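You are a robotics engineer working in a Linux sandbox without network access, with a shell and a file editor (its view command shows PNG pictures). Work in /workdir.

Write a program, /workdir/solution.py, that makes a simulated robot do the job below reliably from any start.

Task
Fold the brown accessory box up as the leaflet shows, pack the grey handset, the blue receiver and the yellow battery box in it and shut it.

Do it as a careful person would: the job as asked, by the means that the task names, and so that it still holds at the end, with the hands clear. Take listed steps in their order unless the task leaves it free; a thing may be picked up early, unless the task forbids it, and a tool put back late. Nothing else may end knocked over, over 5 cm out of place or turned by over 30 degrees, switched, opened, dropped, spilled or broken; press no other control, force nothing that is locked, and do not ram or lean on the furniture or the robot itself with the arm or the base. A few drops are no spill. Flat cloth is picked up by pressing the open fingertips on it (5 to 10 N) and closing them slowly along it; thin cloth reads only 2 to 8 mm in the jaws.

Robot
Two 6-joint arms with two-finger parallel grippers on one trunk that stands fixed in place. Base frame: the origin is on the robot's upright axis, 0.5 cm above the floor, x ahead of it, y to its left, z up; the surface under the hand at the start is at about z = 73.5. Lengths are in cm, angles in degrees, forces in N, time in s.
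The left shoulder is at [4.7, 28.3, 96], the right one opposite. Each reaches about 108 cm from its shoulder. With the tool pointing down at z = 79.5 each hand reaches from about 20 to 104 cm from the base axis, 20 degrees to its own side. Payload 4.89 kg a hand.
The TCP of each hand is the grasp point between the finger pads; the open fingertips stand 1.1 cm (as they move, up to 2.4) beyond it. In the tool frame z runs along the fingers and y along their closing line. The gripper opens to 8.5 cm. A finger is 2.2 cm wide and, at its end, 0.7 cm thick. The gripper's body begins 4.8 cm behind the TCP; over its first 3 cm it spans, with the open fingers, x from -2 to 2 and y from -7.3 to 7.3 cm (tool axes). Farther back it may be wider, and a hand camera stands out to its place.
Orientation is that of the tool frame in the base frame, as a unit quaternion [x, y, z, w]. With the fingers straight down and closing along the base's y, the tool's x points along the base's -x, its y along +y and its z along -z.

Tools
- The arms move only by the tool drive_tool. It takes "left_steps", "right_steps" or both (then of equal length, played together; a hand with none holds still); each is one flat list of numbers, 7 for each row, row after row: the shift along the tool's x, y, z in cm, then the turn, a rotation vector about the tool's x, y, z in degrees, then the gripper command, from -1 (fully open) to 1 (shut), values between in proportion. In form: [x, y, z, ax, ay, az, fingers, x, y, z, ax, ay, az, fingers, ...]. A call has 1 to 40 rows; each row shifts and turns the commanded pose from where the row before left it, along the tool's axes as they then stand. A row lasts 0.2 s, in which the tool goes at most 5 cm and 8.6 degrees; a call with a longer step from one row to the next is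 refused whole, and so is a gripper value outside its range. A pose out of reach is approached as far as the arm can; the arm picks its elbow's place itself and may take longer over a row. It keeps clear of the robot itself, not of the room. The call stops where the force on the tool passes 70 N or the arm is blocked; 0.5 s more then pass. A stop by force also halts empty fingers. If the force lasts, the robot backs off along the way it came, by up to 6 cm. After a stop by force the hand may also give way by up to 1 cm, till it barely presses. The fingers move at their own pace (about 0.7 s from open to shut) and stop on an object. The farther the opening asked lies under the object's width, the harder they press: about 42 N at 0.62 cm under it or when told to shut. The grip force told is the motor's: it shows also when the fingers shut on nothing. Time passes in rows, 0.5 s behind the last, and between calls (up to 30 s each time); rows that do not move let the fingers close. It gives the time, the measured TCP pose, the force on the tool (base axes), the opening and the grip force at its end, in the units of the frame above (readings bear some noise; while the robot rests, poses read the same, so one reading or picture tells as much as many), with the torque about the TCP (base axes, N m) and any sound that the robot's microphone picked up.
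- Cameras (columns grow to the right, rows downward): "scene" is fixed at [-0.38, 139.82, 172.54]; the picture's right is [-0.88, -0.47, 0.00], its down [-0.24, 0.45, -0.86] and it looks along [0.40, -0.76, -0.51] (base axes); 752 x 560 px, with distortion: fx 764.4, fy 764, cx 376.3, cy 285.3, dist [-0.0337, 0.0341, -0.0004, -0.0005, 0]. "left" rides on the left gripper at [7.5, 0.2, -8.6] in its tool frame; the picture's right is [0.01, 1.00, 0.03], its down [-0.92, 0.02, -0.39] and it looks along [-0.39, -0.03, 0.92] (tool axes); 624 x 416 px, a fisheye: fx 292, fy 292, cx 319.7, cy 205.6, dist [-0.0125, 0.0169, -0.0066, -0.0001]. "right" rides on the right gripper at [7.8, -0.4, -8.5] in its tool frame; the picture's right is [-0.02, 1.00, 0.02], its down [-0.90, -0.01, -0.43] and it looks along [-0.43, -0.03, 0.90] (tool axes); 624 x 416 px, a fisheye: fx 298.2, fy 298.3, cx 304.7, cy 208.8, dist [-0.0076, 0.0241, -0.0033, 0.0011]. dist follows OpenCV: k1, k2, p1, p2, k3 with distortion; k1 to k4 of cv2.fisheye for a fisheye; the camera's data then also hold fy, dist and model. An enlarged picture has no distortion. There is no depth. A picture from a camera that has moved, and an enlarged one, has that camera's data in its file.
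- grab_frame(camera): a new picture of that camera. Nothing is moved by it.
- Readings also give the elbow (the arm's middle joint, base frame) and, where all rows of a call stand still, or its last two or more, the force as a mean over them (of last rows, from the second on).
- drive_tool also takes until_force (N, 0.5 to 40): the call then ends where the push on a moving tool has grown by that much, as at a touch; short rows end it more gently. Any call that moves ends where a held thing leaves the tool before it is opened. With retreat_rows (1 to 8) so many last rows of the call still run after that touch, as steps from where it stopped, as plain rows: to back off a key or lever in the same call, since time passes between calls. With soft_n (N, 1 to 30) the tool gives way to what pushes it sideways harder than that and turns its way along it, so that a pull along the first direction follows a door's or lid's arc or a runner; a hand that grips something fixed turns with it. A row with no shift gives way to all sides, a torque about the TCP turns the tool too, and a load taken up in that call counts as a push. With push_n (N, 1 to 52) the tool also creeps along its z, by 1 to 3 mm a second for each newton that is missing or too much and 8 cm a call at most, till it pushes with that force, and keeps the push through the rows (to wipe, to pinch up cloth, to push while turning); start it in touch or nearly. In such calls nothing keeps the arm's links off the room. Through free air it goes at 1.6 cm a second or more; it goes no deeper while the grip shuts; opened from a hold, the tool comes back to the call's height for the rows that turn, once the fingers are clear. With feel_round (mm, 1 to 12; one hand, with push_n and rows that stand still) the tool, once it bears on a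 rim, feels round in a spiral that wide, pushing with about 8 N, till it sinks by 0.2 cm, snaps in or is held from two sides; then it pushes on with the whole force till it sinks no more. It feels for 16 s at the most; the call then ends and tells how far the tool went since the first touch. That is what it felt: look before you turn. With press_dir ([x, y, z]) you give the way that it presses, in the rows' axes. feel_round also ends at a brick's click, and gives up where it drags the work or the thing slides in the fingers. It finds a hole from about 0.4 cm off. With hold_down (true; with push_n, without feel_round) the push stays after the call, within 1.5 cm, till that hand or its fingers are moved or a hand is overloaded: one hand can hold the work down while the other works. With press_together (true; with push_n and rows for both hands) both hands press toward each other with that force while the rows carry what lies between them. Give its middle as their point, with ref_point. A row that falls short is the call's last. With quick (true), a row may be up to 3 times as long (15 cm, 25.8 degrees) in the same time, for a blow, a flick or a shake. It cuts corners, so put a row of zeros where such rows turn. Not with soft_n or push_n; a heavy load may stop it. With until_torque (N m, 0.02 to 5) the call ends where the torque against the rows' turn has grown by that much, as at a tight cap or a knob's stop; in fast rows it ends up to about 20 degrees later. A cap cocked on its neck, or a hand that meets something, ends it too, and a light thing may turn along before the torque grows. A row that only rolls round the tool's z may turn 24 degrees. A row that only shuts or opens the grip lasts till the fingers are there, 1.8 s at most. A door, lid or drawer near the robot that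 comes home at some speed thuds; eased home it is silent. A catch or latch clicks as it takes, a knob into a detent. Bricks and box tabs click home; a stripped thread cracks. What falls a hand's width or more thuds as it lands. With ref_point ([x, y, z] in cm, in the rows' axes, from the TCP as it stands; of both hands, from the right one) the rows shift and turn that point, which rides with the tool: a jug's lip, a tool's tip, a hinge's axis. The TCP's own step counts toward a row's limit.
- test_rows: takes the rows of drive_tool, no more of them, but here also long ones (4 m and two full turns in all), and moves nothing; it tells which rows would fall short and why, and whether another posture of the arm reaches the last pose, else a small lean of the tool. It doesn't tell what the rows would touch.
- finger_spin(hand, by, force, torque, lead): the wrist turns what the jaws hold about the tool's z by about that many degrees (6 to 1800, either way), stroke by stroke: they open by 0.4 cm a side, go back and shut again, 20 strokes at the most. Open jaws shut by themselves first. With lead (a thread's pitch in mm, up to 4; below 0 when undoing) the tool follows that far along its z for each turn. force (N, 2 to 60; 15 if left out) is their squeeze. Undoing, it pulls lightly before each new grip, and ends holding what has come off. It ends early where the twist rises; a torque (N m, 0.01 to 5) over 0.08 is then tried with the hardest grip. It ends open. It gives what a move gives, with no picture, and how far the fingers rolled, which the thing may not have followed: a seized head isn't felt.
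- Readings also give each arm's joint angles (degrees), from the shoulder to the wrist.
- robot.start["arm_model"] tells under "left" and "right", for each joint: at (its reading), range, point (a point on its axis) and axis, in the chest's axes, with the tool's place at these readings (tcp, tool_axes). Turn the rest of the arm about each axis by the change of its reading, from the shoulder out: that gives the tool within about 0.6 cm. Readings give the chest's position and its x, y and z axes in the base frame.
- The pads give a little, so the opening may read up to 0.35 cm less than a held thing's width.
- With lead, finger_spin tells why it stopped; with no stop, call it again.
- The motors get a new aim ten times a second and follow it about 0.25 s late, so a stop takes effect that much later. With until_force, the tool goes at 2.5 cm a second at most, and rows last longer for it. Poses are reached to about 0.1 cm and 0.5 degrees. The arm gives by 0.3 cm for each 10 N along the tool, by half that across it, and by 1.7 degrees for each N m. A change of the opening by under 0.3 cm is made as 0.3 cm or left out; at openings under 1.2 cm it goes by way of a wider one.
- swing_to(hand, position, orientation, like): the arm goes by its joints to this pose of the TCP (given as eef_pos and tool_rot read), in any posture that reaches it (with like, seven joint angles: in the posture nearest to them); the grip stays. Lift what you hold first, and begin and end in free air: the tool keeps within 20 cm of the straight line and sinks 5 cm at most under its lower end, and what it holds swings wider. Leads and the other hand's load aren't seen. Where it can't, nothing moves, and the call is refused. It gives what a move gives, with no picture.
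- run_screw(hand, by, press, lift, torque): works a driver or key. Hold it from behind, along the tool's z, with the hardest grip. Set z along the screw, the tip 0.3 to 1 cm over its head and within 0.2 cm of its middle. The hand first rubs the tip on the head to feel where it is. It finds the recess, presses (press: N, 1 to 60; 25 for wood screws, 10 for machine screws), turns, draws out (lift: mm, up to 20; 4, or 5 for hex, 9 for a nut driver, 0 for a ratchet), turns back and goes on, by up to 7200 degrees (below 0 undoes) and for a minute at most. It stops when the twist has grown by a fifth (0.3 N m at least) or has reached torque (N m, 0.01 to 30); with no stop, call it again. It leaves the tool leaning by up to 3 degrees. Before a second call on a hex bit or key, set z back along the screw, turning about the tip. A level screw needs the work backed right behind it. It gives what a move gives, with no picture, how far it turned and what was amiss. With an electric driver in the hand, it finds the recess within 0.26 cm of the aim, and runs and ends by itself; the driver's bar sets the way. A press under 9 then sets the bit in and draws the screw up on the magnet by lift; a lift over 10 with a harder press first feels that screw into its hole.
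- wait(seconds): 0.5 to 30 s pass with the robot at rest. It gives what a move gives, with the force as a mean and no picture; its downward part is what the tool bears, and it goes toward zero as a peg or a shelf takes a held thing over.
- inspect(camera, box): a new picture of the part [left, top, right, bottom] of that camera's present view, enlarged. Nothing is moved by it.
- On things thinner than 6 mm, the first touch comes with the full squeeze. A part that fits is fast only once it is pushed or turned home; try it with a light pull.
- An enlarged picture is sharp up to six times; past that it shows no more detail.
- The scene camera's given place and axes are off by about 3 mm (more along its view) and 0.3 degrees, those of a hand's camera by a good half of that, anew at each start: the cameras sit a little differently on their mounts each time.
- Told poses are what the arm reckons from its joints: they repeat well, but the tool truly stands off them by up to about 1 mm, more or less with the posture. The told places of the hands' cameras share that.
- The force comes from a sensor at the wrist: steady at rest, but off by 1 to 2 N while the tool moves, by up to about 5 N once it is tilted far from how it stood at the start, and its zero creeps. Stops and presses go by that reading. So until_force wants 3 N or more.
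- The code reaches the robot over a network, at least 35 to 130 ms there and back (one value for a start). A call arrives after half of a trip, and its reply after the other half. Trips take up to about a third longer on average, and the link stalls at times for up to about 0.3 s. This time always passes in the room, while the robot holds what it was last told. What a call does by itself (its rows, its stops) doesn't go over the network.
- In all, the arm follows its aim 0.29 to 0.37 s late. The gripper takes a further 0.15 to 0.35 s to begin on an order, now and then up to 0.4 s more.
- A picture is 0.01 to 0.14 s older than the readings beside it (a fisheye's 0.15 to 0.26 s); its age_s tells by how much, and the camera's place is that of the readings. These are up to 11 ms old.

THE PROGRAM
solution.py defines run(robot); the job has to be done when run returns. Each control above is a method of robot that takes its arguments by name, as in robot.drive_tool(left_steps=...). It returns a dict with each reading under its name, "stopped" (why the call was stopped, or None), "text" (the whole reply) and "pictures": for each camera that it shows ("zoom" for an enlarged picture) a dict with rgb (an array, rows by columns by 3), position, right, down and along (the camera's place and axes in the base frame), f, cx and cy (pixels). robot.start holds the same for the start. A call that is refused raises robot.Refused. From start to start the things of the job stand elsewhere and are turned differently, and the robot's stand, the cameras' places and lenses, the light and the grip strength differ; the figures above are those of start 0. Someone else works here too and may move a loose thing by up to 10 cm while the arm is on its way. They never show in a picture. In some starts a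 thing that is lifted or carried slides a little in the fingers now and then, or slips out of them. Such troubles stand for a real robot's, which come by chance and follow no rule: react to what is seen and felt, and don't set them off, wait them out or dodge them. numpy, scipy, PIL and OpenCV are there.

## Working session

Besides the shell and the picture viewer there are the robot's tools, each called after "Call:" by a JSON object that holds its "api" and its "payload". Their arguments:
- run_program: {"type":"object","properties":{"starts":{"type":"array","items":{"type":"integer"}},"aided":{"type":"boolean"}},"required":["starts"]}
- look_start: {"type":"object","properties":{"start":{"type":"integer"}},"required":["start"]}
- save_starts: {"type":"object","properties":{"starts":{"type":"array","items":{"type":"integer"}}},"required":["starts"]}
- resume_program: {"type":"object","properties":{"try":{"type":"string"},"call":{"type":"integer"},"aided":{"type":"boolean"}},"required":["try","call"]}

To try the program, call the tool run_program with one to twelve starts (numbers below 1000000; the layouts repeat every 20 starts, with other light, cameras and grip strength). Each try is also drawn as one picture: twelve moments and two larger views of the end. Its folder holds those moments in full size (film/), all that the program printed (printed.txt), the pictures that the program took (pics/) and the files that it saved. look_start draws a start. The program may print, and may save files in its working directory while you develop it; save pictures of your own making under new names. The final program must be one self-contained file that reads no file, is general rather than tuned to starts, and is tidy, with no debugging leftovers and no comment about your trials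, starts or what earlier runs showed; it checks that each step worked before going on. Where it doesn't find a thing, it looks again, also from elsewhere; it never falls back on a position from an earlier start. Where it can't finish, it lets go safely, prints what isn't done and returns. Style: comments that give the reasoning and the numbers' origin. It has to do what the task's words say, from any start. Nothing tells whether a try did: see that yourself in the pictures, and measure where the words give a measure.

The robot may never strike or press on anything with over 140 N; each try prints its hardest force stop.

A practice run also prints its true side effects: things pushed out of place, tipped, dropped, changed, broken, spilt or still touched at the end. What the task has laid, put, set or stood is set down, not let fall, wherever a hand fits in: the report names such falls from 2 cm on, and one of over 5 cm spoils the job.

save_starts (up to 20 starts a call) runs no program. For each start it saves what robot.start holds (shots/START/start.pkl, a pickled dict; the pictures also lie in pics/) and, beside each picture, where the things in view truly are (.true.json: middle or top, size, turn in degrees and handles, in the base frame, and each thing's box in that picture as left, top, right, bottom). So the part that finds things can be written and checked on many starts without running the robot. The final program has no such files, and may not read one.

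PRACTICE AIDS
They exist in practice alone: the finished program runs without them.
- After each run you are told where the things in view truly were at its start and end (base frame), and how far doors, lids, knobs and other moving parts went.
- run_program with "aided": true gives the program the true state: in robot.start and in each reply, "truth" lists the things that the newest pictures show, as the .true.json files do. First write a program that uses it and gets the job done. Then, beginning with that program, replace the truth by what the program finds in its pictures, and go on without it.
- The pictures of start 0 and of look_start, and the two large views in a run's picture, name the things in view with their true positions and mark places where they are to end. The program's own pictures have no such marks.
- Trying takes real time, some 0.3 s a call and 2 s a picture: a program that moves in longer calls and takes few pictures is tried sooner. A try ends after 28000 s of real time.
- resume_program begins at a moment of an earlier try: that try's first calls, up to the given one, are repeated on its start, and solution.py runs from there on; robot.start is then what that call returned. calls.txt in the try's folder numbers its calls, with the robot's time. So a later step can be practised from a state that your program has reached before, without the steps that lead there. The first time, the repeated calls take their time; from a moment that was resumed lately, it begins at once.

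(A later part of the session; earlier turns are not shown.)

```bash
cd /workdir && wc -l solution.py dev/core*.py && cat dev/core3.py
```

```text
  1477 solution.py
   247 dev/core1.py
   366 dev/core2.py
   863 dev/core3.py
  2953 total


# ---------------------------------------------------------------------------------------------
# Room to work. The blank is folded lying across in front of the robot, one hand at each end.
# Where fingertips are set on the table beside it, what it covers, and what the hands sweep low down:
LANDINGS = vec((-14.3, -3.6, 0), (-14.3, -1.4, 0), (-13, 20.4, 0), (-13, 22.6, 0), (0, -18.5, 0), (0, 32.5, 0))
HULL = both_halves((8.2, -17), (12.75, -12), (12.75, 11), (11.5, 25.5), (6.6, 31))[::3]
ROOM = both_halves((8, -24), (13.5, -12), (15.2, -4), (15.2, -1), (13.2, 11), (14, 20), (14, 23), (7, 33))[::3]


def near(frame, radius):
    return norm((GRID - frame.origin)[..., :2], axis=2) < radius


def lack(values, wanted):
    return max(wanted - np.min(values), 0)


def room_left(points, start, goal):
    """How far points lie outside all that is swept by sliding the blank to the goal and folding it."""
    areas = [(start.toward(goal, part), (14, 25.5)) for part in (0.2, 0.4, 0.6, 0.8)] + [(goal, (16.3, 27.5))]
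    outside = [(abs(frame.local(points) - MIDDLE)[..., :2] - half).max(-1) for frame, half in areas]
    rolling_hand = (abs(goal.local(points) - (-3, -20, 0))[..., :2] - (7, 6)).max(-1)
    return np.min(outside + [rolling_hand], 0)


def in_the_way(items, start, goal):
    return [name for name, item in items.items() if room_left(item.outline, start, goal).min() < 0]


def working_place(table, items, box, slack):
    """Where best to fold; the blank's own frame if that is within slack of the best."""
    straight = 90 - 90 * box.mirror

    def awkwardness(frame):
        far_side = frame.pose((13.6, -2.5, 0), leaning(X, 4), Y, 0)
        cramped = (lack(table.margin(frame.world(LANDINGS)), 1.5) ** 2 + lack(table.clearance(frame.world(ROOM)), 2) ** 2
                   + overreach("right" if box.mirror > 0 else "left", far_side + 2 * X) ** 2)
        # Both arms are at ease with the floor 63 cm ahead and 4 cm toward the hand that rolls the front.
        off = vec(frame.origin[0] - 63, frame.origin[1] * box.mirror + 4, wrap(frame.yaw - straight))
        return 2 * cramped + norm(off / 5) ** 2

    def with_the_way(frame):
        swept = [table.clearance(box.toward(frame, part).world(HULL)) for part in (0.25, 0.5, 0.75)]
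        return awkwardness(frame) + 3 * lack(swept, 1) + 1.5 * len(in_the_way(items, box, frame))

    frames = [Frame(x, y * box.mirror, box.origin[2], straight + turn, box.mirror)
              for x in np.arange(56, 73, 0.7) for y in range(-16, 7, 2) for turn in range(-12, 13, 2)]
    best = min(sorted(frames, key=awkwardness)[:250], key=with_the_way)
    return box if with_the_way(box) < with_the_way(best) + slack else best


def parking_place(table, items, name, start, goal):
    """The item on the nearest spot where it is out of the way and easy to take again."""
    rooms = [room_left(GRID, start, goal) - 3, table.margins - 3, table.clearances - 8,
             82 - norm((abs(GRID) - SHOULDER["left"])[..., :2], axis=2)]
    rooms += [distance_to(footprint(items[other].shape)) - 4.5 for other in items if other != name]
    cramped = np.maximum(norm(ITEMS[name][:2]) / 2 - np.min(rooms, 0), 0)
    cost = norm((GRID - items[name].origin)[..., :2], axis=2) + 30 * cramped
    x, y, _ = GRID.reshape(-1, 3)[cost.argmin()]
    # One that stands tall is set down leaning 40 degrees: past its balance, it sinks on its broad face.
    return resting(name, items[name].stance, x, y, goal.origin[2], 0, 40 * np.sign(y) * items[name].too_tall)


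# Where the items go in the box. This leaves 1.5 cm or more for each finger, and 1.3 cm for the wings.
SPOTS = {"handset": (-1.2, 3.7), "receiver": (-1.8, -2.6), "battery box": (5.4, -2.3)}


def finger_gap(pose, points):
    """How far the points stay off the fingers, which thicken by 1 cm over their last 4."""
    x, y, z = ((points - pose.tips) @ pose.R).T
    return np.max([abs(x) - 1.1 + 0.1 * z, abs(y) - pose.width / 2 - 0.7 + 0.25 * z, z], 0).min()


def bulk(pose):
    """The hand's outermost points: its camera, its wrist and the two knuckles."""
    return vec((10, 2, -9), (10, -2, -9), (-5.5, 0, -10), (0, 7, -3), (0, -7, -3)) @ pose.R.T + pose.p


def too_far_back(table, hand, pose):
    """Whether the pose is out of reach, or has the hand at the leaflet."""
    return overreach(hand, pose) > 1.5 or table.clearance(bulk(pose)).min() < 1


def best_grip(table, item, hand, obstacles):
    """Upright with the camera toward the robot if it can be; else turned round or leaning, to
    keep off the leaflet or to reach. A lean across the jaws tips the item, so it is the last resort.
    The jaws open 2 cm wider than the item, or less where there is no room for that."""
    def awkwardness(choice):
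        pose, (_, pitch, roll, play) = item.grip(*choice), choice
        return (abs(pitch) / 8 + abs(roll) / 2.5 - play + pose.R[0, 0] + 50 * (pose.R[0, 0] > 0.6) + 5 * overreach(hand, pose)
                + 2 * lack(table.clearance(bulk(pose)), 2.5) + 3 * lack(bulk(pose)[:, 2] - item.origin[2], 3)
                + 30 * lack(finger_gap(pose, obstacles), 0.3))

    # The higher finger must still get 0.45 cm below the item's top.
    rolls = [roll for roll in (0, 4, -4, 8, -8, 12, -12) if (item.span + 1.7) * abs(sind(roll)) < item.height - 0.9]
    return min(product((1, -1), (0, 10, -10, 20, -20), rolls, (2, 0.9)), key=awkwardness)


class Job:
    def __init__(self, robot):
        self.robot, self.arms = robot, Arms(robot)
        self.palettes, self.items, self.folds = {}, {}, {}
        self.mounts = {hand: np.zeros(6) for hand in HANDS}
        self.box = self.place = self.table = None
        # The table's height as the task tells it, until it has been seen and felt.
        self.z = 73.5

    # ----- Moving about -----
    @property
    def front(self):
        """The hand at the front wall's end of the blank."""
        return "right" if self.box.mirror > 0 else "left"

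    @property
    def back(self):
        return "left" if self.box.mirror > 0 else "right"

    def outward(self, hand):
        return Y if hand == self.back else -Y

    def upright(self, x, y, height, camera_side=-X):
        return Frame(x, y, self.z, 0).pose(Z * height, -Z, camera_side, 8.5)

    def raised(self, hand, pose, height):
        """With the fingertips at least that high, and drawn in if the arm does not reach so far up there."""
        pose += Z * max(0, self.z + height - pose.tips[2])
        return pose + homeward(hand, pose.p) * max(overreach(hand, pose) - 2, 0)

    def hover(self, goals, height=7.0):
        """Up, and across to over the goals, at a height that clears the box's 4.4 cm walls."""
        ways = {}
        for hand, goal in goals.items():
            here, there = self.raised(hand, self.arms.aim[hand], height), self.raised(hand, goal, height)
            # The last joint can't go round, so the camera swings by way of the robot's side.
            swings = here.R[1, 0] * there.R[1, 0] < 0 and here.R[0, 0] + there.R[0, 0] > -0.3
            between = Pose((here.p + there.p) / 2, tool_axes(-Z, -X), there.width) if swings else here
            ways[hand] = [here, between, there]
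        self.arms.move(ways)
        self.arms.await_fingers(goals)

    def travel(self, goals, height=7.0, check=False):
        """Hover and come down to the goals; with check, only if the box is still seen in its place."""
        self.hover(goals, height)
        if check and not self.box_in_place(self.look()):
            raise Trouble("the box is no longer where it was")
        self.arms.move({hand: [goal + Z * min(1.5, (self.arms.aim[hand].p - goal.p)[2]), goal] for hand, goal in goals.items()})

    def stand_aside(self, *hands):
        self.hover({hand: self.upright(55, 36 * HANDS[hand], 20) for hand in hands}, 20)

    def let_go(self):
        """Loosen the fingers where they are, and lift them out."""
        arms = self.arms
        poses = {hand: arms.at(hand) for hand in HANDS}
        poses = {hand: pose.opened(min(pose.width + 0.8, 8.5)) + Z * 0.2 for hand, pose in poses.items()}
        arms.move({hand: [pose] for hand, pose in poses.items()})
        arms.await_fingers(HANDS)
        arms.move({hand: [self.raised(hand, pose, 20)] for hand, pose in poses.items()}, step=2)

    def carefully(self, step, *arguments):
        """Returns whether the step ran through; if not, the hands are lifted clear for a new look."""
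        try:
            step(*arguments)
            return True
        except Trouble as trouble:
            print("Looking again:", trouble)
            log('  AGAIN', trouble)
            self.let_go()
            return False

    # ----- Looking -----
    def look(self, hands=HANDS):
        # The pictures are a quarter of a second old, so the arms must have been still that long.
        self.arms.wait(0.5)
        views = []
        for hand in hands:
            view = View(self.robot.grab_frame(camera=hand)["pictures"][hand], self.arms.at(hand), self.mounts[hand])
            if hand not in self.palettes:
                self.palettes[hand] = view.palette(self.z)
            views.append(view.sort(self.palettes[hand]))
        return views

    def look_around(self):
        """Ever more views of the table, from well above the 27 cm high leaflet."""
        views = []
        for x, y in ((56, 16), (72, 34), (82, 16), (62, 52)):
            self.hover({hand: self.upright(x, y * side, 37) for hand, side in HANDS.items()}, 30)
            views += self.look()
            if len(views) > 2:
                yield views

    def spot_item(self, like, views, allowed, least=0.5):
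        """Look in the allowed cells for an item that lies like this one; it is noted if it is there."""
        *place, score = search_item(views, like, allowed)
        views = behind(self.walls(), views, like.name)
        place, match = max((fit(views, like.name, lambda p: like.moved(*p).shape, start, (1, 1, 8))
                            for start in (place, (*like.origin[:2], like.yaw))), key=itemgetter(1))
        log('  item', like.name, place, round(score, 2), round(match, 2))
        if score > least and match > 0.25:
            self.items[like.name] = like.moved(*place)
            return True
        return False

    def spot_blank(self, views):
        plan = plan_of(views, "card", self.z)
        x, y, yaw, score = search(plan, lambda yaw: box_shape(Frame(0, 0, 0, yaw), {}), range(0, 360, 4))
        found, match = fit(views, "card", lambda p: box_shape(Frame(*p), {}), (x, y, self.z, yaw), (1, 1, 1, 3))
        log('  blank', found, round(score, 2), round(match, 2))
        if score < 0.5 or match < 0.3:
            return False
        self.box, self.z = blank_frame(*found), found[2]
        return True

    def spot_items(self, views):
        top = table_margin(views, self.z) > 0
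        # The leaflet is as colourless as the handset, and with half a rim round it a corner scores 0.6.
        return all([self.spot_item(resting(name, FLAT, 0, 0, self.z), views, top, 0.68 if name == "handset" else 0.5)
                    for name in ITEMS])

    def calibrate(self, views, height_spread):
        """The cameras' mounts are told only to about 0.2 cm and 0.2 degrees. The flat blank's size is
        known, so seen from several sides and heights it serves as a gauge for them."""
        def shape(p):
            for view, mount in zip(views, cycle(p[4:].reshape(2, 6))):
                view.remount(mount)
            return box_shape(Frame(*p[:4]), {})

        found, match = fit(views, "card", shape, [*self.box.origin[:2], self.z, self.box.yaw] + [0] * 12,
                           [1, 1, height_spread, 3] + [0.2, 0.2, 0.35, 0.2, 0.2, 0.2] * 2)
        log('  calib', found, round(match, 2))
        if match < 0.85:
            raise Trouble("the pictures of the blank do not agree")
        shape(found)
        self.box, self.z, self.mounts = blank_frame(*found[:4]), found[2], dict(zip(HANDS, found[4:].reshape(2, 6)))

    def survey(self):
        views = next(filter(self.spot_blank, self.look_around()), None)
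        if views is None:
            raise Trouble("the blank was not found")
        close = self.look_at_box()
        self.calibrate(views + close, 1)
        self.feel_table()
        self.calibrate(views + close, 0.03)
        views = next(filter(self.spot_items, chain([views], self.look_around())), None)
        if views is None:
            raise Trouble("the three items were not all found")
        loose = box_shape(self.box, {}) + [item.shape[0] for item in self.items.values()]
        self.table = Table(views, self.z, loose)

    def walls(self):
        return [slab for slab in box_shape(self.box, self.folds) if slab[0][:, 2].max() > self.z + 1]

    def missing_items(self, views):
        """Note how far each item has been nudged. Returns those that are not seen near their last place."""
        return [name for name in ITEMS if not self.spot_item(self.items[name], views, near(self.items[name], 3))]

    def find_item(self, name):
        """Search the whole table for an item that has been moved or has fallen."""
        free = (self.table.margins > 0) & (self.table.clearances > 0)
        for views in self.look_around():
            item, match = fit_tumbled(behind(self.walls(), views, name), name, self.z, free)
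            if match > 0.45:
                self.missing_items(views)
                self.items[name] = item
                return
        raise Trouble(f"the {name} is nowhere to be seen on the table")

    def fit_box(self, views, start, folds):
        """The match, frame and folds of the best fit from a start. A raised lid swings far for a
        few degrees, so its creases are fitted too."""
        free = ("back", "lid", "flap") if folds.get("back") else ()

        def state(p):
            return Frame(p[0], p[1], self.z, p[2], start.mirror), {**folds, **dict(zip(free, p[3:]))}

        found, match = fit(views, "card", lambda p: box_shape(*state(p)),
                           [*start.origin[:2], start.yaw] + [folds[name] for name in free], [1, 1, 3] + [8] * len(free))
        return match, *state(found)

    def places_to_try(self, views):
        """Where the box was, where the plan shows it best, then all round within 10 cm."""
        box = self.box
        yield box
        x, y, yaw, _ = search(plan_of(views, "card", self.z), lambda yaw: box_shape(Frame(0, 0, 0, yaw, box.mirror), self.folds),
                              box.yaw + np.arange(-45, 46, 3))
        yield Frame(x, y, self.z, yaw, box.mirror)
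        for shift in sorted(product(range(-10, 11, 2), range(-10, 11, 2), [0]), key=norm)[1:90]:
            yield Frame(*(box.origin + shift), box.yaw, box.mirror)

    def look_at_box(self):
        """From over the blank's two ends. Once the lid is up the back hand looks from behind instead,
        which shows the lid's height: from under it while it stands open, from above when it is down."""
< truncated lines 299-579 >
....5)
        return felt

    def crease(self, hand, hinge, out, length, angle, force, seconds):
        """Get the pad behind a peeled panel and bend it over to that angle. The card springs back
        to half of it, or to 0.6 of it after being held there for 5 s."""
        arms = self.arms
        width = 8.5 if out[0] else 3.5

        def pad(p):
            return self.peel_pose(hand, hinge + p, out, width)

        arms.go(hand, self.peel_pose(hand, hinge + out + Z * (length + 1.2), out),
                pad(out * (length + 1) + Z * (length + 0.5)), pad(out * (length + 0.8) + Z * 0.3), step=2.5)
        way = [pad(out * (length * cosd(a) + 0.1) + Z * max(0.3, length * sind(a) - 1.3)) for a in (25, 45, 65, 85)]
        for a in np.linspace(100, angle, 4):
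            radial, tangent = out * cosd(a) + Z * sind(a), Z * cosd(a) - out * sind(a)
            way.append(pad(radial * (length - 1.1) - tangent * CARD / 2)
                       + arms.give(hand, self.box.axes @ tangent * (force if a == angle else 4)))
        arms.go(hand, *way)
        if seconds:
            arms.wait(seconds)
        arms.go(hand, way[-2], way[-4], way[2], way[2] + Z * 3)

    def fold_sides(self, names):
        for name in names:
            out = PANELS[name][1]
            panel = self.front, out * SIDE_X + vec(0, -2.5, CARD / 2), out, WALL
            if name == names[0]:
                # The blank must not slide under the peel's push, so it is held with twice that.
                self.hold(self.back, 3.5, 40, self.front, self.peel_start(*panel))
            else:
                self.travel({self.front: self.peel_start(*panel)})
            self.peel(*panel)
            self.crease(*panel, 160, 14, 5)
            # Pressed down that far, a side splays its two ears.
            self.folds.update({ear: -35 for ear in PANELS if PANELS[ear][0] == name})

    def fold_ears(self, names):
        """Shut fingers sweep each ear round its upright crease to 150 degrees, 3 cm out from it."""
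        holding = None
        for name in names:
            side, end = PANELS[PANELS[name][0]][1], PANELS[name][1]
            hand, holder = (self.back, self.front) if end[1] > 0 else (self.front, self.back)
            hinge, way = side * (SIDE_X + CARD / 2) + end * EAR_Y + Z, []
            for a in np.linspace(-55, 150, 11):
                along, behind = end * cosd(a) - side * sind(a), end * sind(a) + side * cosd(a)
                # How far the pair of fingers, pads or backs, stands out toward the ear.
                half = max(abs(behind) @ (0.7, 1.1, 0), abs(behind) @ (1.3, 0.7, 0))
                way.append(self.box.pose(hinge + along * 3.0 + behind * (half + CARD / 2), -Z, end, 0))
            if holder != holding:
                self.hold(holder, -3.5 * end[1], 15, hand, way[0])
                holding = holder
            else:
                self.travel({hand: way[0]})
            self.arms.go(hand, *way)
            self.arms.wait(4)
            self.arms.go(hand, *way[-2:-7:-1], way[-6] + Z * 5)

    def roll_front(self, _names):
        """Stand the front wall up, roll its inner half over the ears and press the tabs home."""
        arms, hand = self.arms, self.front
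        hinge = vec(0, -LID_Y - TOP, CARD / 2)
        panel = hand, hinge, -Y, INNER

        def lead(y, z, lean, width=4.4):
            return self.box.pose((-4.5, y, z), leaning(-Y, lean), -X, width, finger=Y)

        if self.folds.get("front", 0) > 25:
            self.hold(self.back, 2.5, 30, hand, lead(-18.5, 6, 45, 0))
        else:
            self.hold(self.back, 2.5, 34, hand, self.peel_start(*panel))
            if not self.peel(*panel, angle=82) and self.folds.get("front", 0) < 8:
                raise Trouble("the front wall's edge would not come up")
            arms.go(hand, self.peel_pose(hand, hinge - Y + Z * (INNER + 1.5), -Y),
                    self.peel_pose(hand, hinge - Y * 10 + Z * (INNER + 1.5), -Y), lead(-18.5, 6, 45, 0))
            arms.await_fingers([hand])
        # Shut, leaning fingers get under the raised end and scoop the whole strip upright.
        arms.go(hand, lead(-18, 1.3, 45, 0))
        arms.go(hand, *[lead(-END_Y - 6.6 * cosd(a), CARD / 2 + 6.6 * sind(a), 45 + a / 10, 0 if a < 50 else 4.4)
                        for a in (10, 25, 40, 55, 70, 85)])
        arms.await_fingers([hand])
        # One finger leads the inner half over and down while the other comes to back the outer half,
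        # till the jaws pinch the double wall, 0.95 cm thick, upright.
        for stage in ((-7.0, 6.7, 55), (-5.9, 6.3, 54), (-5.2, 5.4, 42), (-4.8, 4.3, 34), (-5.0, 3.0, 19, 3.6),
                      (-5.9, 2.2, 9, 2.5), (-6.8, 1.9, 0, 1.55), (-7.53, 1.5, 0, 0.6)):
            arms.go(hand, lead(*stage))
            arms.await_fingers([hand])
        top = self.hold_pose(self.back, vec(6, -7.7, 4.0))
        self.travel({self.back: top + Z * 1.5})
        arms.tare(self.back)
        # Each of the two tabs clicks 0.1 cm before it is right down; with the pads' give, the hand
        # has to sink 0.15 cm more. The pinching hand sinks along with the wall.
        clicks, caught_at = arms.clicks, -np.inf
        for force in (10, 20, 30, 42, 52, 62, 72):
            pinch = lead(-7.53, 1.5 - force / 70, 0, 0.6)
            arms.move({self.back: [top + arms.give(self.back, -force * Z)], hand: [pinch]}, step=0.6)
            height = arms.at(self.back).p[2]
            if arms.clicks >= clicks + 2:
                caught_at = max(caught_at, height)
            if height < caught_at - 0.15:
                break
        arms.go(self.back, top + Z * 3)
        arms.go(hand, arms.aim[hand].opened(3), arms.aim[hand].opened(3) + Z * 5)

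    def fold_lid_edges(self, names):
        """The wings have to stand square to pass the sides. The flap is bent only till it rests at
        50 degrees: it then bears on the front wall from inside, and that holds the lid shut."""
        for name in names:
            out = PANELS[name][1]
            hinge = vec(0, FLAP_Y, CARD / 2) if name == "flap" else out * WING_X + vec(0, 21, CARD / 2)
            panel = self.back, hinge, out, WING
            if name == names[0]:
                self.hold(self.front, 14 if name == "flap" else 17, 42, self.back, self.peel_start(*panel))
            else:
                self.travel({self.back: self.peel_start(*panel)})
            self.peel(*panel)
            self.crease(*panel, *((100, 5, 0) if name == "flap" else (165, 5, 5)))

    # ----- Shutting -----
    def raise_lid(self):
        """Lift the lid by its near wing, then push it over from behind so that the creases take a set.
        The tray would tip up with it, so the other hand bears on the far wall."""
        arms, box, hand = self.arms, self.box, self.back
        foot = vec(0, END_Y, CARD / 2)

        def on_wing(angle, width):
            back, lid = rot(X, angle), rot(X, angle * 1.25)
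            p = foot + back @ Y * WALL + lid @ vec(-WING_X, 9.5, 1.3)
            return box.pose(p, lid @ leaning(Y, 45), lid @ -Y, width)

        def at_back(hinge, r, a, lean):
            """The shut fingers' leading edge on the lid's outer face, r from the hinge."""
            p = hinge + rot(X, a) @ vec(0, r, -CARD / 2)
            edge = 1.1 * vec(0, cosd(lean), -sind(lean)) * np.clip((180 - a - lean) / 20, -1, 1)
            return box.pose(p + edge, leaning(Y, lean), -Y, 0)

        rim = self.hold_pose(self.front, vec(SIDE_X, -2, WALL + CARD / 2))
        self.travel({hand: on_wing(0, 3), self.front: rim + Z}, check=True)
        arms.press({self.front: rim}, 12)
        arms.go(hand, on_wing(0, 0))
        arms.go(hand, *[on_wing(a, 0) for a in np.linspace(0, 60, 11)])
        arms.go(hand, *[on_wing(a, 0) for a in np.linspace(54, 30, 5)])
        arms.go(hand, on_wing(30, 3))
        arms.await_fingers([hand])
        arms.go(hand, on_wing(30, 3) + Z * 10)
        self.travel({hand: at_back(foot, 23, 13, 55)}, 12)
        arms.go(hand, at_back(foot, 17.5, 15, 55))
        arms.go(hand, *[at_back(foot, 17.5, a, 55) for a in (35, 50, 65, 80, 95)],
                *[at_back(foot + Z * WALL, 13, a, 50) for a in (110, 125)], step=2.5)
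        arms.wait(4)
        arms.go(hand, *[at_back(foot, 17, a, 55) for a in (100, 85, 70, 50)], at_back(foot, 24, 45, 55))

    def tuck(self):
        """One open hand takes the lid down with one finger and keeps the back wall upright with the
        other; the second hand pushes the flap in behind the front wall. The lid's angle counts from
        lying open (0) to shut (180)."""
        arms, box, hand = self.arms, self.box, self.back
        hinge = vec(0, END_Y, CARD / 2 + WALL)

        def on_lid(a, r):
            return hinge + rot(X, a) @ vec(0, r, -CARD / 2)

        def upper(p, lean):
            return box.pose(p, leaning(Y, lean), -X, 8.5, finger=-Y)

        def clamp(a):
            low = vec(0, END_Y, 3.4)
            p = min((on_lid(a, r) for r in np.arange(6, 9, 0.02)), key=lambda p: abs(norm(p - low) - 8.5))
            return upper(p, np.degrees(np.arcsin((p[2] - low[2]) / 8.5)))

        def facing(p):
            return box.pose(p - 1.1 * vec(0, cosd(40), sind(40)), leaning(-Y, 40), -Y, 0)

        def on_flap(a, flap):
            # The fingers touch ever nearer the crease, to stay above the front wall; their arm gives by 0.2 cm.
            return facing(hinge + rot(X, a) @ Y * LID + rot(X, a + flap) @ vec(0, 2 - (a - 160) / 14, -CARD / 2) + 0.2 * Y)

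        # The front hand first stands before the box, which would else slide off from the lid's push.
        stop, away = facing(vec(0, -END_Y - CARD / 2, 3.6)), box.axes @ -Y
        self.hover({self.front: stop + away, hand: upper((0, 26, 18), 52)})
        if not self.box_in_place(self.look([self.front])):
            raise Trouble("the box is no longer where it was")
        arms.tare(hand)
        arms.move({self.front: [stop + away, stop], hand: [upper((0, 21, 13), 52), upper((0, 16, 10), 52)]})
        arms.go(hand, upper((0, 9, 11.3), 52), upper(on_lid(115, 7.8), 52))
        for a in (135, 150, 160):
            if arms.go(hand, clamp(a), until_force=12):
                raise Trouble("a wing caught on a side wall")
        arms.go(self.front, stop + away * 3, stop + away * 3 + Z * 5)
        for a, flap in ((160, 50), (160, 70), (160, 88), (161, 103), (163, 103), (165, 103), (167, 102), (169, 101)):
            arms.move({hand: [arms.led(hand, clamp(a))], self.front: [on_flap(a, flap)]})
        # At 172 degrees the flap's edge is 1.3 cm down behind the wall.
        for a in (171, 172):
            arms.go(hand, arms.led(hand, clamp(a)))
        arms.go(self.front, arms.aim[self.front] + away * 4)
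        for a in (176, 179):
            arms.go(hand, clamp(a))
        arms.wait(5)
        arms.go(hand, clamp(178) + -away, clamp(178) + (Z * 8 - away), step=1)

    # ----- The job -----
    def get_ready(self):
        if not any(self.carefully(self.survey) for _ in range(4)):
            raise Trouble("the things on the table could not be made out")
        self.make_room()

    def fold(self, step, wanted, slack):
        """Do a folding step, and again for the creases that are then seen to be short of their angle."""
        left = list(wanted)
        for _ in range(8):
            if norm(self.box.origin - self.place.origin) > 2.5:
                self.make_room()
            if self.carefully(step, left):
                self.folds.update(wanted)
            self.folds = {**dict.fromkeys(wanted, 0), **self.folds}
            self.locate_box(*wanted)
            left = [name for name in wanted if self.folds[name] < wanted[name] - slack]
            if not left:
                return
            log('  AGAIN', left)
        raise Trouble("these would not stay folded: " + ", ".join(left))

    def lies_packed(self, name):
        """Lower than the lid, and clear of where the wings and the flap come down."""
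        x, y, z = self.box.local(np.vstack(faces(self.items[name].shape))).T
        return abs(x).max() < WING_X - CARD and -5.9 < y.min() and y.max() < END_Y and z.max() < WALL

    def pack(self, name):
        def place():
            return resting(name, self.items[name].stance, *self.box.world((*SPOTS[name], CARD)), wrap(self.box.yaw, 180))

        self.bring(name, place, self.lies_packed)

    def check_contents(self):
        for _ in range(4):
            for name in self.missing_items(next(self.look_around())):
                self.locate_box()
                self.find_item(name)
            astray = [name for name in ITEMS if not self.lies_packed(name)]
            if not astray:
                return
            log('  AGAIN astray', astray)
            self.pack(astray[0])
        raise Trouble("the items would not all stay in the box")

    def shut(self):
        self.locate_box()
        for _ in range(6):
            if self.lid_angle() < 40:
                if self.carefully(self.raise_lid):
                    self.folds.update(back=45, lid=15)
            elif self.carefully(self.tuck):
                self.folds.update(back=87, lid=92, flap=88)
            self.folds = {"back": 0, "lid": 0, **self.folds}
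            self.locate_box("back", "lid")
            if self.lid_angle() > 176:
                return
        raise Trouble("the lid would not stay shut")

    def steps(self):
        """In the leaflet's order."""
        ears = [f"{side} {end} ear" for end in ("front", "back") for side in ("far", "near")]
        return [("making room", self.get_ready),
                ("the sides", self.fold, self.fold_sides, {"near side": 90, "far side": 90}, 12),
                ("the ears", self.fold, self.fold_ears, dict.fromkeys(ears, 85), 30),
                ("the front wall", self.fold, self.roll_front, {"front": 90}, 20),
                ("the lid's wings", self.fold, self.fold_lid_edges, {"far wing": 90, "near wing": 90}, 7),
                ("the lid's flap", self.fold, self.fold_lid_edges, {"flap": 45}, 22),
                *[("packing the " + name, self.pack, name) for name in ITEMS],
                ("checking the contents", self.check_contents),
                ("shutting the box", self.shut)]

    def work(self):
        steps = self.steps()
        try:
            while steps:
                _, step, *arguments = steps[0]
                step(*arguments)
                log('-- done', steps[0][0])
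                del steps[0]
            print("The box is folded, packed and shut.")
        except (Trouble, self.robot.Refused) as trouble:
            print(f"Stopped: {trouble}. Not done: " + ", ".join(step[0] for step in steps) + ".")
            log('TROUBLE', trouble)
        try:
            self.let_go()
            self.stand_aside(*HANDS)
        except (Trouble, self.robot.Refused) as trouble:
            print("The hands could not be taken aside:", trouble)
```

```bash
cd /workdir && sed -n 295,582p dev/core3.py
```

```text
        poses = {hand: self.upright(min(x, 68), y + 14 * side, 20, side * Y) for hand, side in HANDS.items()}
        if self.lid_angle() < 40:
            self.hover(poses, 20)
        else:
            poses[self.back] = self.box.pose((0, 29, 10) if self.lid_angle() < 120 else (0, 20, 22), leaning(Y, 40), Y, 8.5)
            self.travel(poses, 22)
        return self.look()

    def lid_angle(self):
        return self.folds.get("back", 0) + self.folds.get("lid", 0)

    def locate_box(self, *creases):
        """Measure where the box is, and how far these creases are bent."""
        for views in chain([self.look_at_box()], self.look_around()):
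            best = (0,)
            for count, start in enumerate(self.places_to_try(views)):
                best = max(best, self.fit_box(views, start, self.folds), key=itemgetter(0))
                if best[0] > (0.65 if count else 0.9):
                    break
            if best[0] > 0.35:
                _, box, folds = best
                for name in creases:
                    folds = {**folds, name: measure_fold(views, box, folds, name)}
                measured = self.fit_box(views, box, folds)
                log('  box match', round(best[0], 2), count, round(measured[0], 2), [round(best[2][name]) for name in creases], [round(measured[2][name]) for name in creases])
                match, box, folds = measured if measured[0] > best[0] - 0.02 else best
                if match > 0.5:
                    self.box, self.folds = box, folds
                    return
        raise Trouble("the box is not to be made out")

    def box_in_place(self, views):
        """One camera alone can be off by 0.9 cm, two together by half of that."""
        match, box, _ = self.fit_box(views, self.box, self.folds)
        log('  confirm', box.origin - self.box.origin, round(box.yaw - self.box.yaw, 2), round(match, 2))
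        return match > 0.4 and norm(box.origin - self.box.origin) < 1.5 / len(views)

    def feel_table(self):
        """The cameras give the table's height to 0.3 cm, which is all of the card's thickness."""
        hand = self.front
        touch = min((Frame(*self.box.world(y * Y), 0).pose(Z * CARD, -Z, HANDS[hand] * Y, 0) for y in (0, 6, 16)),
                    key=lambda pose: overreach(hand, pose))
        self.travel({hand: touch + Z * 1.2}, check=True)
        self.arms.press({hand: touch + Z * 0.2}, 5)
        self.z = self.arms.at(hand).tips[2] - CARD
        self.arms.go(hand, touch + Z * 7)

    # ----- Carrying the items -----
    def way_out(self, hand, pose):
        """The nearest pose toward the shoulder where the hand can turn clear of the leaflet."""
        poses = [pose + homeward(hand, pose.p) * length for length in range(0, 28, 3)]
        return next((pose for pose in poses if self.table.clearance(pose.p)[0] > 14), poses[-1])

    def holds(self, hand, item):
        """Empty jaws go on to the opening asked, 0.3 cm or more under the span, and press with nothing."""
        return self.arms.now[hand + "_grasp_force"] > 1.5 and -0.2 < self.arms.at(hand).width - item.span < 0.5

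    def obstacles(self, item):
        """Points on the edges of all that stands up round an item."""
        points = np.vstack(faces(self.walls() + [other.shape[0] for name, other in self.items.items() if name != item.name]))
        return points[points[:, 2] > self.z + 2 * CARD]

    def can_grip(self, item, hand):
        obstacles = self.obstacles(item)
        grip = item.grip(*best_grip(self.table, item, hand, obstacles))
        steep = grip.R[2, 2] < -cosd(45) and abs(grip.R[2, 1]) < sind(25)
        return steep and finger_gap(grip, obstacles) > 0.15 and not too_far_back(self.table, hand, grip)

    def approach(self, hand, pose):
        """To 8 cm over the table there, turning on the way while still clear of the leaflet."""
        over = self.raised(hand, pose, 8)
        self.hover({hand: self.way_out(hand, over)})
        self.arms.go(hand, over)

    def draw_out(self, item, hand):
        """An item that leans on something, lies close to it or too far back is drawn out by the shut
        fingers on its top, which have three times the hold on it that the table or the card has."""
        obstacles = self.obstacles(item)
        grip = item.grip(*best_grip(self.table, item, hand, obstacles))
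        if too_far_back(self.table, hand, grip):
            away = homeward(hand, item.origin)
            lean, side, length = 30, away, 6
        else:
            apart = (item.origin - obstacles) * vec(1, 1, 0)
            away = unit((apart / (norm(apart, axis=1, keepdims=True) + 1) ** 4).sum(0))
            lean, side, length = 0, grip.R[:, 0], 2.5
        face = Frame(*item.world(Z * item.height / 2), 0)
        tops = [leaned_home(hand, face.pose(off * away, -Z, side, 0), lean) for off in (0, 0.4, 0.8, 1.2)]
        top = min(tops, key=lambda top: lack(finger_gap(top, obstacles), 0.2))
        self.approach(hand, top)
        self.arms.go(hand, top + Z * 1.5)
        self.arms.press({hand: top}, 5)
        self.arms.go(hand, self.arms.aim[hand] + length * away, step=0.6)
        self.arms.go(hand, self.raised(hand, self.arms.aim[hand], 8))

    def pick(self, item, hand):
        """Returns the way round and the lean with which the hand holds the item."""
        arms, obstacles = self.arms, self.obstacles(item)
        self.approach(hand, item.grip(*best_grip(self.table, item, hand, obstacles)).opened(8.5))
        if not self.spot_item(item, self.look([hand]), near(item, 3)):
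            raise Trouble(f"the {item.name} is no longer where it was")
        item = self.items[item.name]
        choice = best_grip(self.table, item, hand, obstacles)
        ready = item.grip(*choice)
        if norm(spin(arms.aim[hand].R, ready.R)) > 30:
            arms.go(hand, self.way_out(hand, arms.aim[hand]))
            self.approach(hand, ready)
        arms.go(hand, ready + ready.R[:, 2] * -4.2)
        arms.await_fingers([hand])
        if arms.go(hand, ready, until_force=8):
            raise Trouble(f"the fingers met something on the way round the {item.name}")
        # A light grip, 10 to 20 N: the jaws close by their smallest step, 0.3 cm, till they press that hard.
        for under in (0.3, 0.6):
            arms.go(hand, *[ready.opened(item.span - under)] * 2)
            arms.await_fingers([hand])
            if arms.now[hand + "_grasp_force"] > 9:
                break
        if not self.holds(hand, item):
            raise Trouble(f"the fingers did not get hold of the {item.name}")
        return choice[:2]

    def carry(self, item, hand, *way):
        def check_load():
            if not self.holds(hand, item):
                raise Trouble(f"the {item.name} slipped out of the fingers")

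        self.arms.go(hand, *way, step=3.5, check_load=check_load)
        check_load()

    def lower(self, hand, goal):
        """Lower what the hand holds till it bears. Returns whether that was at the goal's height,
        give or take a slide in the fingers, rather than on top of something."""
        if not self.arms.go(hand, goal + Z * 0.6, until_force=6):
            self.arms.go(hand, goal + Z * -0.6, step=0.15, until_force=4)
        log('  set down', self.arms.at(hand).p - goal.p, self.arms.force(hand))
        return self.arms.at(hand).p[2] < goal.p[2] + 1.3

    def move_item(self, item, hand, place):
        """Take an item to a place, level and low: 0.8 cm over the walls and the other items, which
        allows for a slide in the fingers. If the place is not free after all, the item is put back."""
        arms, name = self.arms, item.name
        way, pitch = self.pick(item, hand)
        item, source = self.items[name], arms.aim[hand]
        height = min(self.obstacles(item)[:, 2].max(), self.z + WALL + CARD) + 0.8 + item.height / 2
        lifted = item.levelled(height).grip(way, pitch).opened(source.width)
        over, goal = (at.grip(1, pitch).opened(source.width) for at in (place.levelled(height), place))
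        self.carry(item, hand, lifted)
        self.carry(item, hand, self.way_out(hand, lifted), over)
        into_box = norm(place.origin - self.box.origin) < SIDE_X
        placed = (not into_box or self.box_in_place(self.look([hand]))) and self.lower(hand, goal)
        if not placed:
            self.carry(item, hand, over, self.way_out(hand, lifted), lifted)
            self.lower(hand, source)
        free = arms.at(hand).opened(item.span + 0.6)
        arms.go(hand, free)
        arms.await_fingers([hand])
        free += free.R[:, 2] * -2.5
        arms.go(hand, free, self.raised(hand, free, 6), self.raised(hand, free, 12).opened(8.5), step=2.5)
        if not placed:
            raise Trouble(f"the {name}'s place was not free")

    def deliver(self, item, hand, place):
        self.move_item(item, hand, place)
        seen = self.spot_item(place, self.look([hand]), near(place, 2))
        if not seen or norm(self.items[item.name].outline - place.outline, axis=1).max() > 1.1:
            raise Trouble(f"the {item.name} does not lie where it was put")

    def bring(self, name, place_now, will_do=lambda name: False):
        """Get an item to its place; after four tries, any other where it will do is left at that."""
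        for attempt in range(12):
            if attempt > 3 and will_do(name):
                return
            item = self.items[name]
            place = parking_place(self.table, self.items, name, self.box, self.box) if item.too_tall else place_now()
            hand = "left" if item.origin[1] + place.origin[1] / 2 > 0 else "right"
            self.stand_aside(*HANDS)
            if not self.can_grip(item, hand):
                self.carefully(self.draw_out, item, hand)
            elif item.too_tall:
                self.carefully(self.move_item, item, hand, place)
            elif self.carefully(self.deliver, item, hand, place):
                return
            self.locate_box()
            self.find_item(name)
        raise Trouble(f"the {name} could not be moved")

    # ----- Making room -----
    def slide(self, goal):
        """Slide the blank between the shut fingers of both hands, which stand on the table in two
        opposite notches of its outline. On its face they would have no more hold than the table has."""
        arms, box = self.arms, self.box
        # The blank lags the fingers by 0.7 cm, so they go that much farther.
        farther = 0.7 / max(norm(goal.world(HULL) - box.world(HULL), axis=1).mean(), 1)
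        frames = [box.toward(goal, part) for part in np.linspace(0, 1 + farther, 7)]

        def fingers(frame, side, gap):
            poses = {self.front: frame.pose((side * (9.45 + gap), -13.8 - gap, 0), -Z, -X, 0),
                     self.back: frame.pose((-side * (11.2 + 2 * gap), 13.4 + gap, 0), -Z, -X, 0)}
            # A lean of 2.3 degrees gains 1 cm of reach.
            return {hand: leaned_home(hand, poses[hand], min(2.3 * overreach(hand, poses[hand]), 30)) for hand in HANDS}

        def merit(side):
            way = [fingers(frame, side, 0.7) for frame in frames]
            points = np.array([[pose.tips for pose in poses.values()] for poses in way])
            apart = (points[:, 0, 1] - points[:, 1, 1]).min()
            return (min(apart, 22) - 5 * lack(self.table.margin(points), 2) - 2 * lack(self.table.clearance(points), 9)
                    - 40 * max(norm(pose.R[:2, 2]) for poses in way for pose in poses.values()))

        side = max((-1, 1), key=merit)
        self.travel({hand: pose + Z for hand, pose in fingers(box, side, 0.7).items()}, check=True)
        arms.press(fingers(box, side, 0.7), 2.5)
        down = {hand: arms.aim[hand].p - pose.p for hand, pose in fingers(box, side, 0.7).items()}
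        way = [fingers(frame, side, 0.15) for frame in frames] + [fingers(frames[-1], side, 0.7)]
        arms.move({hand: [poses[hand] + down[hand] for poses in way] for hand in HANDS}, step=1.2, turn=4)
        self.box = goal

    def make_room(self):
        """Set aside the items that lie where the blank has to go, then slide it there."""
        for attempt in range(6):
            goal = working_place(self.table, self.items, self.box, 0.7 * 2.4 ** attempt)
            settled = goal is self.box
            log('  goal', goal.origin, goal.yaw, in_the_way(self.items, self.box, goal))
            for name in in_the_way(self.items, self.box, goal):
                self.bring(name, lambda: parking_place(self.table, self.items, name, self.box, goal))
            if settled:
                self.place = goal
                return
            self.carefully(self.slide, goal)
            self.locate_box()
        raise Trouble("the blank could not be slid to where there is room to fold it")

    # ----- Folding -----
    def hold_pose(self, hand, p):
        """The shut fingers on a point, leaning 30 degrees out of the other hand's way."""
        out = self.outward(hand)
        return self.box.pose(p + Z * 0.5, leaning(out, 30), out, 0)

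    def hold(self, holder, y, force, hand, start):
        """One hand comes to hold the blank down at that y, the other to where its work starts."""
        touch = self.hold_pose(holder, vec(0, y, CARD))
        self.travel({holder: touch + Z * 0.8, hand: start}, check=True)
        self.arms.press({holder: touch}, force)

    def peel_pose(self, hand, p, out, width=8.5):
        """The open hand with one pad's lower edge at p, facing against out. It leans 4 degrees so
        that the card's edge rides up the pad rather than under it."""
        side = self.outward(hand) if out[0] else -X
        return self.box.pose(p, leaning(out, 4), side, width, finger=out)

    def peel_start(self, hand, hinge, out, length):
        return self.peel_pose(hand, hinge + out * (length + 0.8) + Z * 0.8, out)

    def peel(self, hand, hinge, out, length, angle=75, push=18):
        """Raise a flat panel by its cut edge. No finger fits under it, but a pad that presses on the
        edge with 18 N has friction enough for the crease, which resists with about 13 N cm.
        Returns whether the edge was still felt half way up."""
        arms, box = self.arms, self.box
        inward, edge = box.axes @ -out, hinge * vec(1, 1, 0) + out * length
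        beside, against = self.peel_pose(hand, edge + out * 0.8, out), self.peel_pose(hand, edge, out)
        arms.press({hand: beside}, 2.5)
        down = arms.aim[hand].p - beside.p
        arms.go(hand, against + down + arms.give(hand, inward * push * 0.8), step=0.6)
        # The blank creeps till the holding arm has taken up the push. The pad must stay on the table.
        for _ in range(4):
            missing = push + arms.force(hand) @ inward
            if -6 < missing < 1.5:
                break
            more = inward * min(missing + 2, 8) - Z * np.clip(3 - arms.force(hand)[2], 0, 3)
            arms.go(hand, arms.aim[hand] + arms.give(hand, more))
        # Where the edge was felt corrects where it was seen.
        slip = inward * min((arms.at(hand).p - against.p) @ inward, 0.7)
        way = []
        for a in np.r_[0, 3, np.linspace(8, angle, 7)]:
            radial, tangent = out * cosd(a) + Z * sind(a), Z * cosd(a) - out * sind(a)
            load = box.axes @ (tangent * 13 / length - radial * push)
            way.append(self.peel_pose(hand, hinge + radial * length - tangent * 0.1, out) + slip + arms.give(hand, load))
        arms.go(hand, *way[:6], step=1.5)
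        log('   down', down, 'slip', slip, 'F', arms.force(hand))
        felt = norm(arms.force(hand)) > 6
        arms.go(hand, *way[6:], step=1.5)
        return felt

    def crease(self, hand, hinge, out, length, angle, force, seconds):
        """Get the pad behind a peeled panel and bend it over to that angle. The card springs back
        to half of it, or to 0.6 of it after being held there for 5 s."""
        arms = self.arms
        width = 8.5 if out[0] else 3.5
```

```bash
cd /workdir && cat dev/head.txt dev/core1.py
```

```text
"""Fold the accessory box, pack the handset, the receiver and the battery box in it, and shut it.

The two hand cameras find the things by fitting their known shapes to the edges of their paints,
and a touch gives the table's height. Items that lie in the way are set aside, and the flat blank is
slid to where both hands reach it. One hand then holds it down while the other folds, in the
leaflet's order: sides, ears, front wall, the lid's wings and flap. The items go in, and the lid is
tucked shut. Each step is checked by sight or feel, and done again from a new look where it failed.

Lengths are in cm, angles in degrees and forces in N.
"""
import re
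from itertools import chain, cycle, product
from operator import itemgetter

import cv2
import numpy as np
from numpy.linalg import norm
from scipy import ndimage
from scipy.spatial.transform import Rotation

X, Y, Z = np.eye(3)
HANDS = {"left": 1, "right": -1}
# Where each arm's first two joint axes cross.
SHOULDER = {hand: 6 * X + 42 * side * Y + 96 * Z for hand, side in HANDS.items()}

# ---------------------------------------------------------------------------------------------
# The blank, in its own frame: origin on the table under the middle of the floor, y toward the
# lid, x across. All figures are the die-cut's measures in cm; hinges lie in the card's mid-plane.
CARD = 0.3
SIDE_X, END_Y, EAR_Y, WALL = 8.65, 8.15, 7.83, 4.1
TOP, INNER = 0.68, 3.88
WING_X, LID, WING, FLAP = 8.2, 15.3, 3.3, 3.3
LID_Y = END_Y + WALL
FLAP_Y = LID_Y + LID
MIDDLE = 7 * Y
# Width, length and height of what is to be packed, in the order asked.
ITEMS = {"handset": (4.0, 11.0, 1.9), "receiver": (4.2, 9.5, 2.5), "battery box": (2.6, 5.2, 1.6)}


class Trouble(Exception):
    """A step did not work out."""


def vec(*parts):
    return np.array(parts, float)


def unit(v):
    return np.asarray(v, float) / norm(v)


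def sind(deg):
    return np.sin(np.radians(deg))


def cosd(deg):
    return np.cos(np.radians(deg))


def rot(axis, deg):
    return Rotation.from_rotvec(unit(axis) * np.radians(deg)).as_matrix()


def spin(R, S):
    """The turn from axes R to axes S, as a rotation vector in degrees along R's axes."""
    return Rotation.from_matrix(R.T @ S).as_rotvec(degrees=True)


def wrap(deg, period=360):
    return (deg + period / 2) % period - period / 2


def tool_axes(along, camera_side):
    """Tool orientation with the fingers pointing along, and the camera (tool +x) to that side."""
    z = unit(along)
    x = unit(camera_side - z * (camera_side @ z))
    return np.column_stack([x, np.cross(z, x), z])


def tip_length(width):
    """How far the fingertips stand beyond the TCP: they swing on 5.7 cm links, upright at 1 cm."""
    return 2.32 - 5.7 * (1 - np.sqrt(1 - ((width / 2 - 0.52) / 5.7) ** 2)) + 0.0014 * width ** 2


class Pose:
    """Where a hand is to be: TCP, tool axes and opening."""

    def __init__(self, p, R, width):
        self.p, self.R, self.width = np.asarray(p, float), R, width

    def __add__(self, shift):
        return Pose(self.p + shift, self.R, self.width)

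    def opened(self, width):
        return Pose(self.p, self.R, width)

    @property
    def tips(self):
        return self.p + self.R[:, 2] * tip_length(self.width)


class Frame:
    """The blank's frame on the table. Its x always points away from the robot, so with the lid
    to the right it is a mirror image: blank and robot are symmetric, and one plan serves both."""

    def __init__(self, x, y, z, yaw, mirror=1):
        self.origin, self.yaw, self.mirror = vec(x, y, z), yaw, mirror
        self.axes = rot(Z, yaw) * vec(mirror, 1, 1)

    def world(self, p):
        return self.origin + np.asarray(p, float) @ self.axes.T

    def local(self, p):
        return (np.asarray(p, float) - self.origin) @ self.axes

    def toward(self, other, part):
        """The frame part of the way to the other one, turning about the blank's middle."""
        yaw = self.yaw + wrap(other.yaw - self.yaw) * part
        middle = self.world(MIDDLE) * (1 - part) + other.world(MIDDLE) * part
        return Frame(*(middle - rot(Z, yaw) @ MIDDLE), yaw, self.mirror)

    def pose(self, p, along, camera_side, width, finger=None):
        """The pose that puts the point between the fingertips at p; with finger (a direction),
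        the inner edge of the fingertip on that side instead."""
        R = tool_axes(self.axes @ along, self.axes @ camera_side)
        side = 0 if finger is None else np.sign(R[:, 1] @ self.axes @ finger)
        return Pose(self.world(p) - R @ vec(0, side * width / 2, tip_length(width)), R, width)


def blank_frame(x, y, z, yaw):
    return Frame(x, y, z, yaw, 1 if cosd(yaw) > 0 else -1)


def overreach(hand, pose):
    """By how much the pose is too far off. The wrist, 24 cm behind the TCP, gets 92 cm from the
    shoulder; 3 cm short of that the arm is no longer stretched out."""
    return max(norm(pose.p - 24 * pose.R[:, 2] - SHOULDER[hand]) - 89, 0)


def homeward(hand, p):
    return unit((SHOULDER[hand] - p) * vec(1, 1, 0))


def leaned_home(hand, pose, deg):
    """Shut, upright fingers tipped toward their shoulder over their edge, 1 cm from their middle."""
    R = rot(np.cross(Z, homeward(hand, pose.p)), deg) @ pose.R
    return Pose(pose.tips + Z * sind(deg) - R[:, 2] * tip_length(0), R, 0)


def leaning(toward, deg):
    """Direction of the fingers when the hand leans that way from upright."""
    return -Z * cosd(deg) - np.asarray(toward, float) * sind(deg)


class Arms:
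    """Drives the hands through absolute poses and keeps the newest readings."""

    def __init__(self, robot):
        self.robot, self.now, self.clicks = robot, robot.start, 0
        self.aim = {hand: self.at(hand) for hand in HANDS}
        self.zero = {hand: np.zeros(3) for hand in HANDS}

    def note(self, reply):
        self.now = reply
        self.clicks += str(reply.get("heard")).count("click")

    def at(self, hand):
        R = Rotation.from_quat(self.now[hand + "_tool_rot"]).as_matrix()
        return Pose(self.now[hand + "_eef_pos"], R, min(self.now[hand + "_gripper_width"], 8.5))

    def force(self, hand):
        return np.array(self.now[hand + "_force"]) - self.zero[hand]

    def tare(self, hand):
        """In free air: zero the force, whose offset changes with tilt, and count from where the
        hand truly is, which takes out the arm's 0.1 cm of lag."""
        self.zero[hand] = np.array(self.now[hand + "_force"])
        self.aim[hand] = self.at(hand).opened(self.aim[hand].width)

    def give(self, hand, push):
        """How far beyond a contact to aim for that push (N, base axes). The arm is a spring of
        about 31 N/cm away from its shoulder and 21 N/cm else; the elbow couples reach and height."""
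        reach = self.aim[hand].p - SHOULDER[hand]
        turn = rot(Z, np.degrees(np.arctan2(reach[1], reach[0])))
        spring = turn @ np.array([[31, 0, -7], [0, 21, 0], [-7, 0, 21]]) @ turn.T
        return np.linalg.solve(spring, push)

    def led(self, hand, pose):
        """Where to aim so that the hand gets to the pose under the load that it bears now."""
        aim, at = self.aim[hand], self.at(hand)
        if norm(self.force(hand)) > 30:
            raise Trouble("something holds the hand back")
        return Pose(pose.p + aim.p - at.p, aim.R @ at.R.T @ pose.R, pose.width)

    def spaced(self, ways, step, turn):
        """The ways with poses put in, one for each row. The hands pass their n-th poses together."""
        dense = {hand: [self.aim[hand]] for hand in ways}
        for i in range(max(map(len, ways.values()))):
            legs = {hand: (dense[hand][-1], way[min(i, len(way) - 1)]) for hand, way in ways.items()}
            count = max(max(norm(b.p - a.p) / step, norm(spin(a.R, b.R)) / turn, 1) for a, b in legs.values())
            for part in np.linspace(0, 1, int(np.ceil(count - 1e-6)) + 1)[1:]:
                for hand, (a, b) in legs.items():
                    R = a.R @ Rotation.from_rotvec(spin(a.R, b.R) * part, degrees=True).as_matrix()
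                    dense[hand].append(Pose(a.p + (b.p - a.p) * part, R, b.width))
        return {hand: way[1:] for hand, way in dense.items()}

    def rows(self, hand, way):
        return [float(number) for a, b in zip([self.aim[hand]] + way, way)
                for number in (*((b.p - a.p) @ a.R), *spin(a.R, b.R), np.clip(1 - b.width / 4.25, -1, 1))]

    def move(self, ways, step=4.5, turn=8.4, check_load=lambda: None, **options):
        """Play the ways ({hand: poses}). Returns whether a touch asked for ended them early."""
        while all(ways.values()):
            ways = self.spaced(ways, step, turn)
            steps = {hand + "_steps": self.rows(hand, way[:40]) for hand, way in ways.items()}
            self.note(self.robot.drive_tool(**steps, **options))
            why = self.now["stopped"] or ("a pose is out of reach" if "short" in self.now["text"] else "")
            if not why:
                self.aim.update({hand: way[:40][-1] for hand, way in ways.items()})
                ways = {hand: way[40:] for hand, way in ways.items()}
                continue
            # After a stop the robot holds both hands where they are, not where they were sent.
            done = max(int(re.search(r"row (\d+)|$", why).group(1) or 0) - 2, 0)
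            ways = {hand: ways[hand][done:] if hand in ways else [self.aim[hand]] for hand in HANDS}
            self.aim = {hand: self.at(hand).opened(ways[hand][0].width) for hand in HANDS}
            if "until_force" in options and "as was asked" in why:
                return True
            if "left the tool" not in why:
                raise Trouble("a move was cut short: " + why)
            # Card that stops pressing on a finger also counts as a lost load; then the move goes on.
            check_load()
        return False

    def go(self, hand, *poses, **options):
        return self.move({hand: poses}, **options)

    def wait(self, seconds):
        self.note(self.robot.wait(seconds=seconds))

    def await_fingers(self, hands):
        """The fingers lag the arm by up to 1.5 s."""
        for _ in range(4):
            if all(abs(self.at(hand).width - self.aim[hand].width) < 0.35 for hand in hands):
                return
            self.wait(0.5)

    def press(self, touches, force):
        """From just above, bear down with that force on what the hands touch at these poses."""
        for hand in touches:
            self.tare(hand)
        self.move({hand: [pose, pose + self.give(hand, -force * Z)] for hand, pose in touches.items()}, step=0.6)
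        for _ in range(6):
            missing = {hand: force - self.force(hand)[2] for hand in touches}
            if max(map(abs, missing.values())) < 1.2 + 0.15 * force:
                return
            self.move({hand: [self.aim[hand] + self.give(hand, -min(missing[hand], 8) * Z)] for hand in touches})
        raise Trouble("nothing bore the fingers where they pressed")
```

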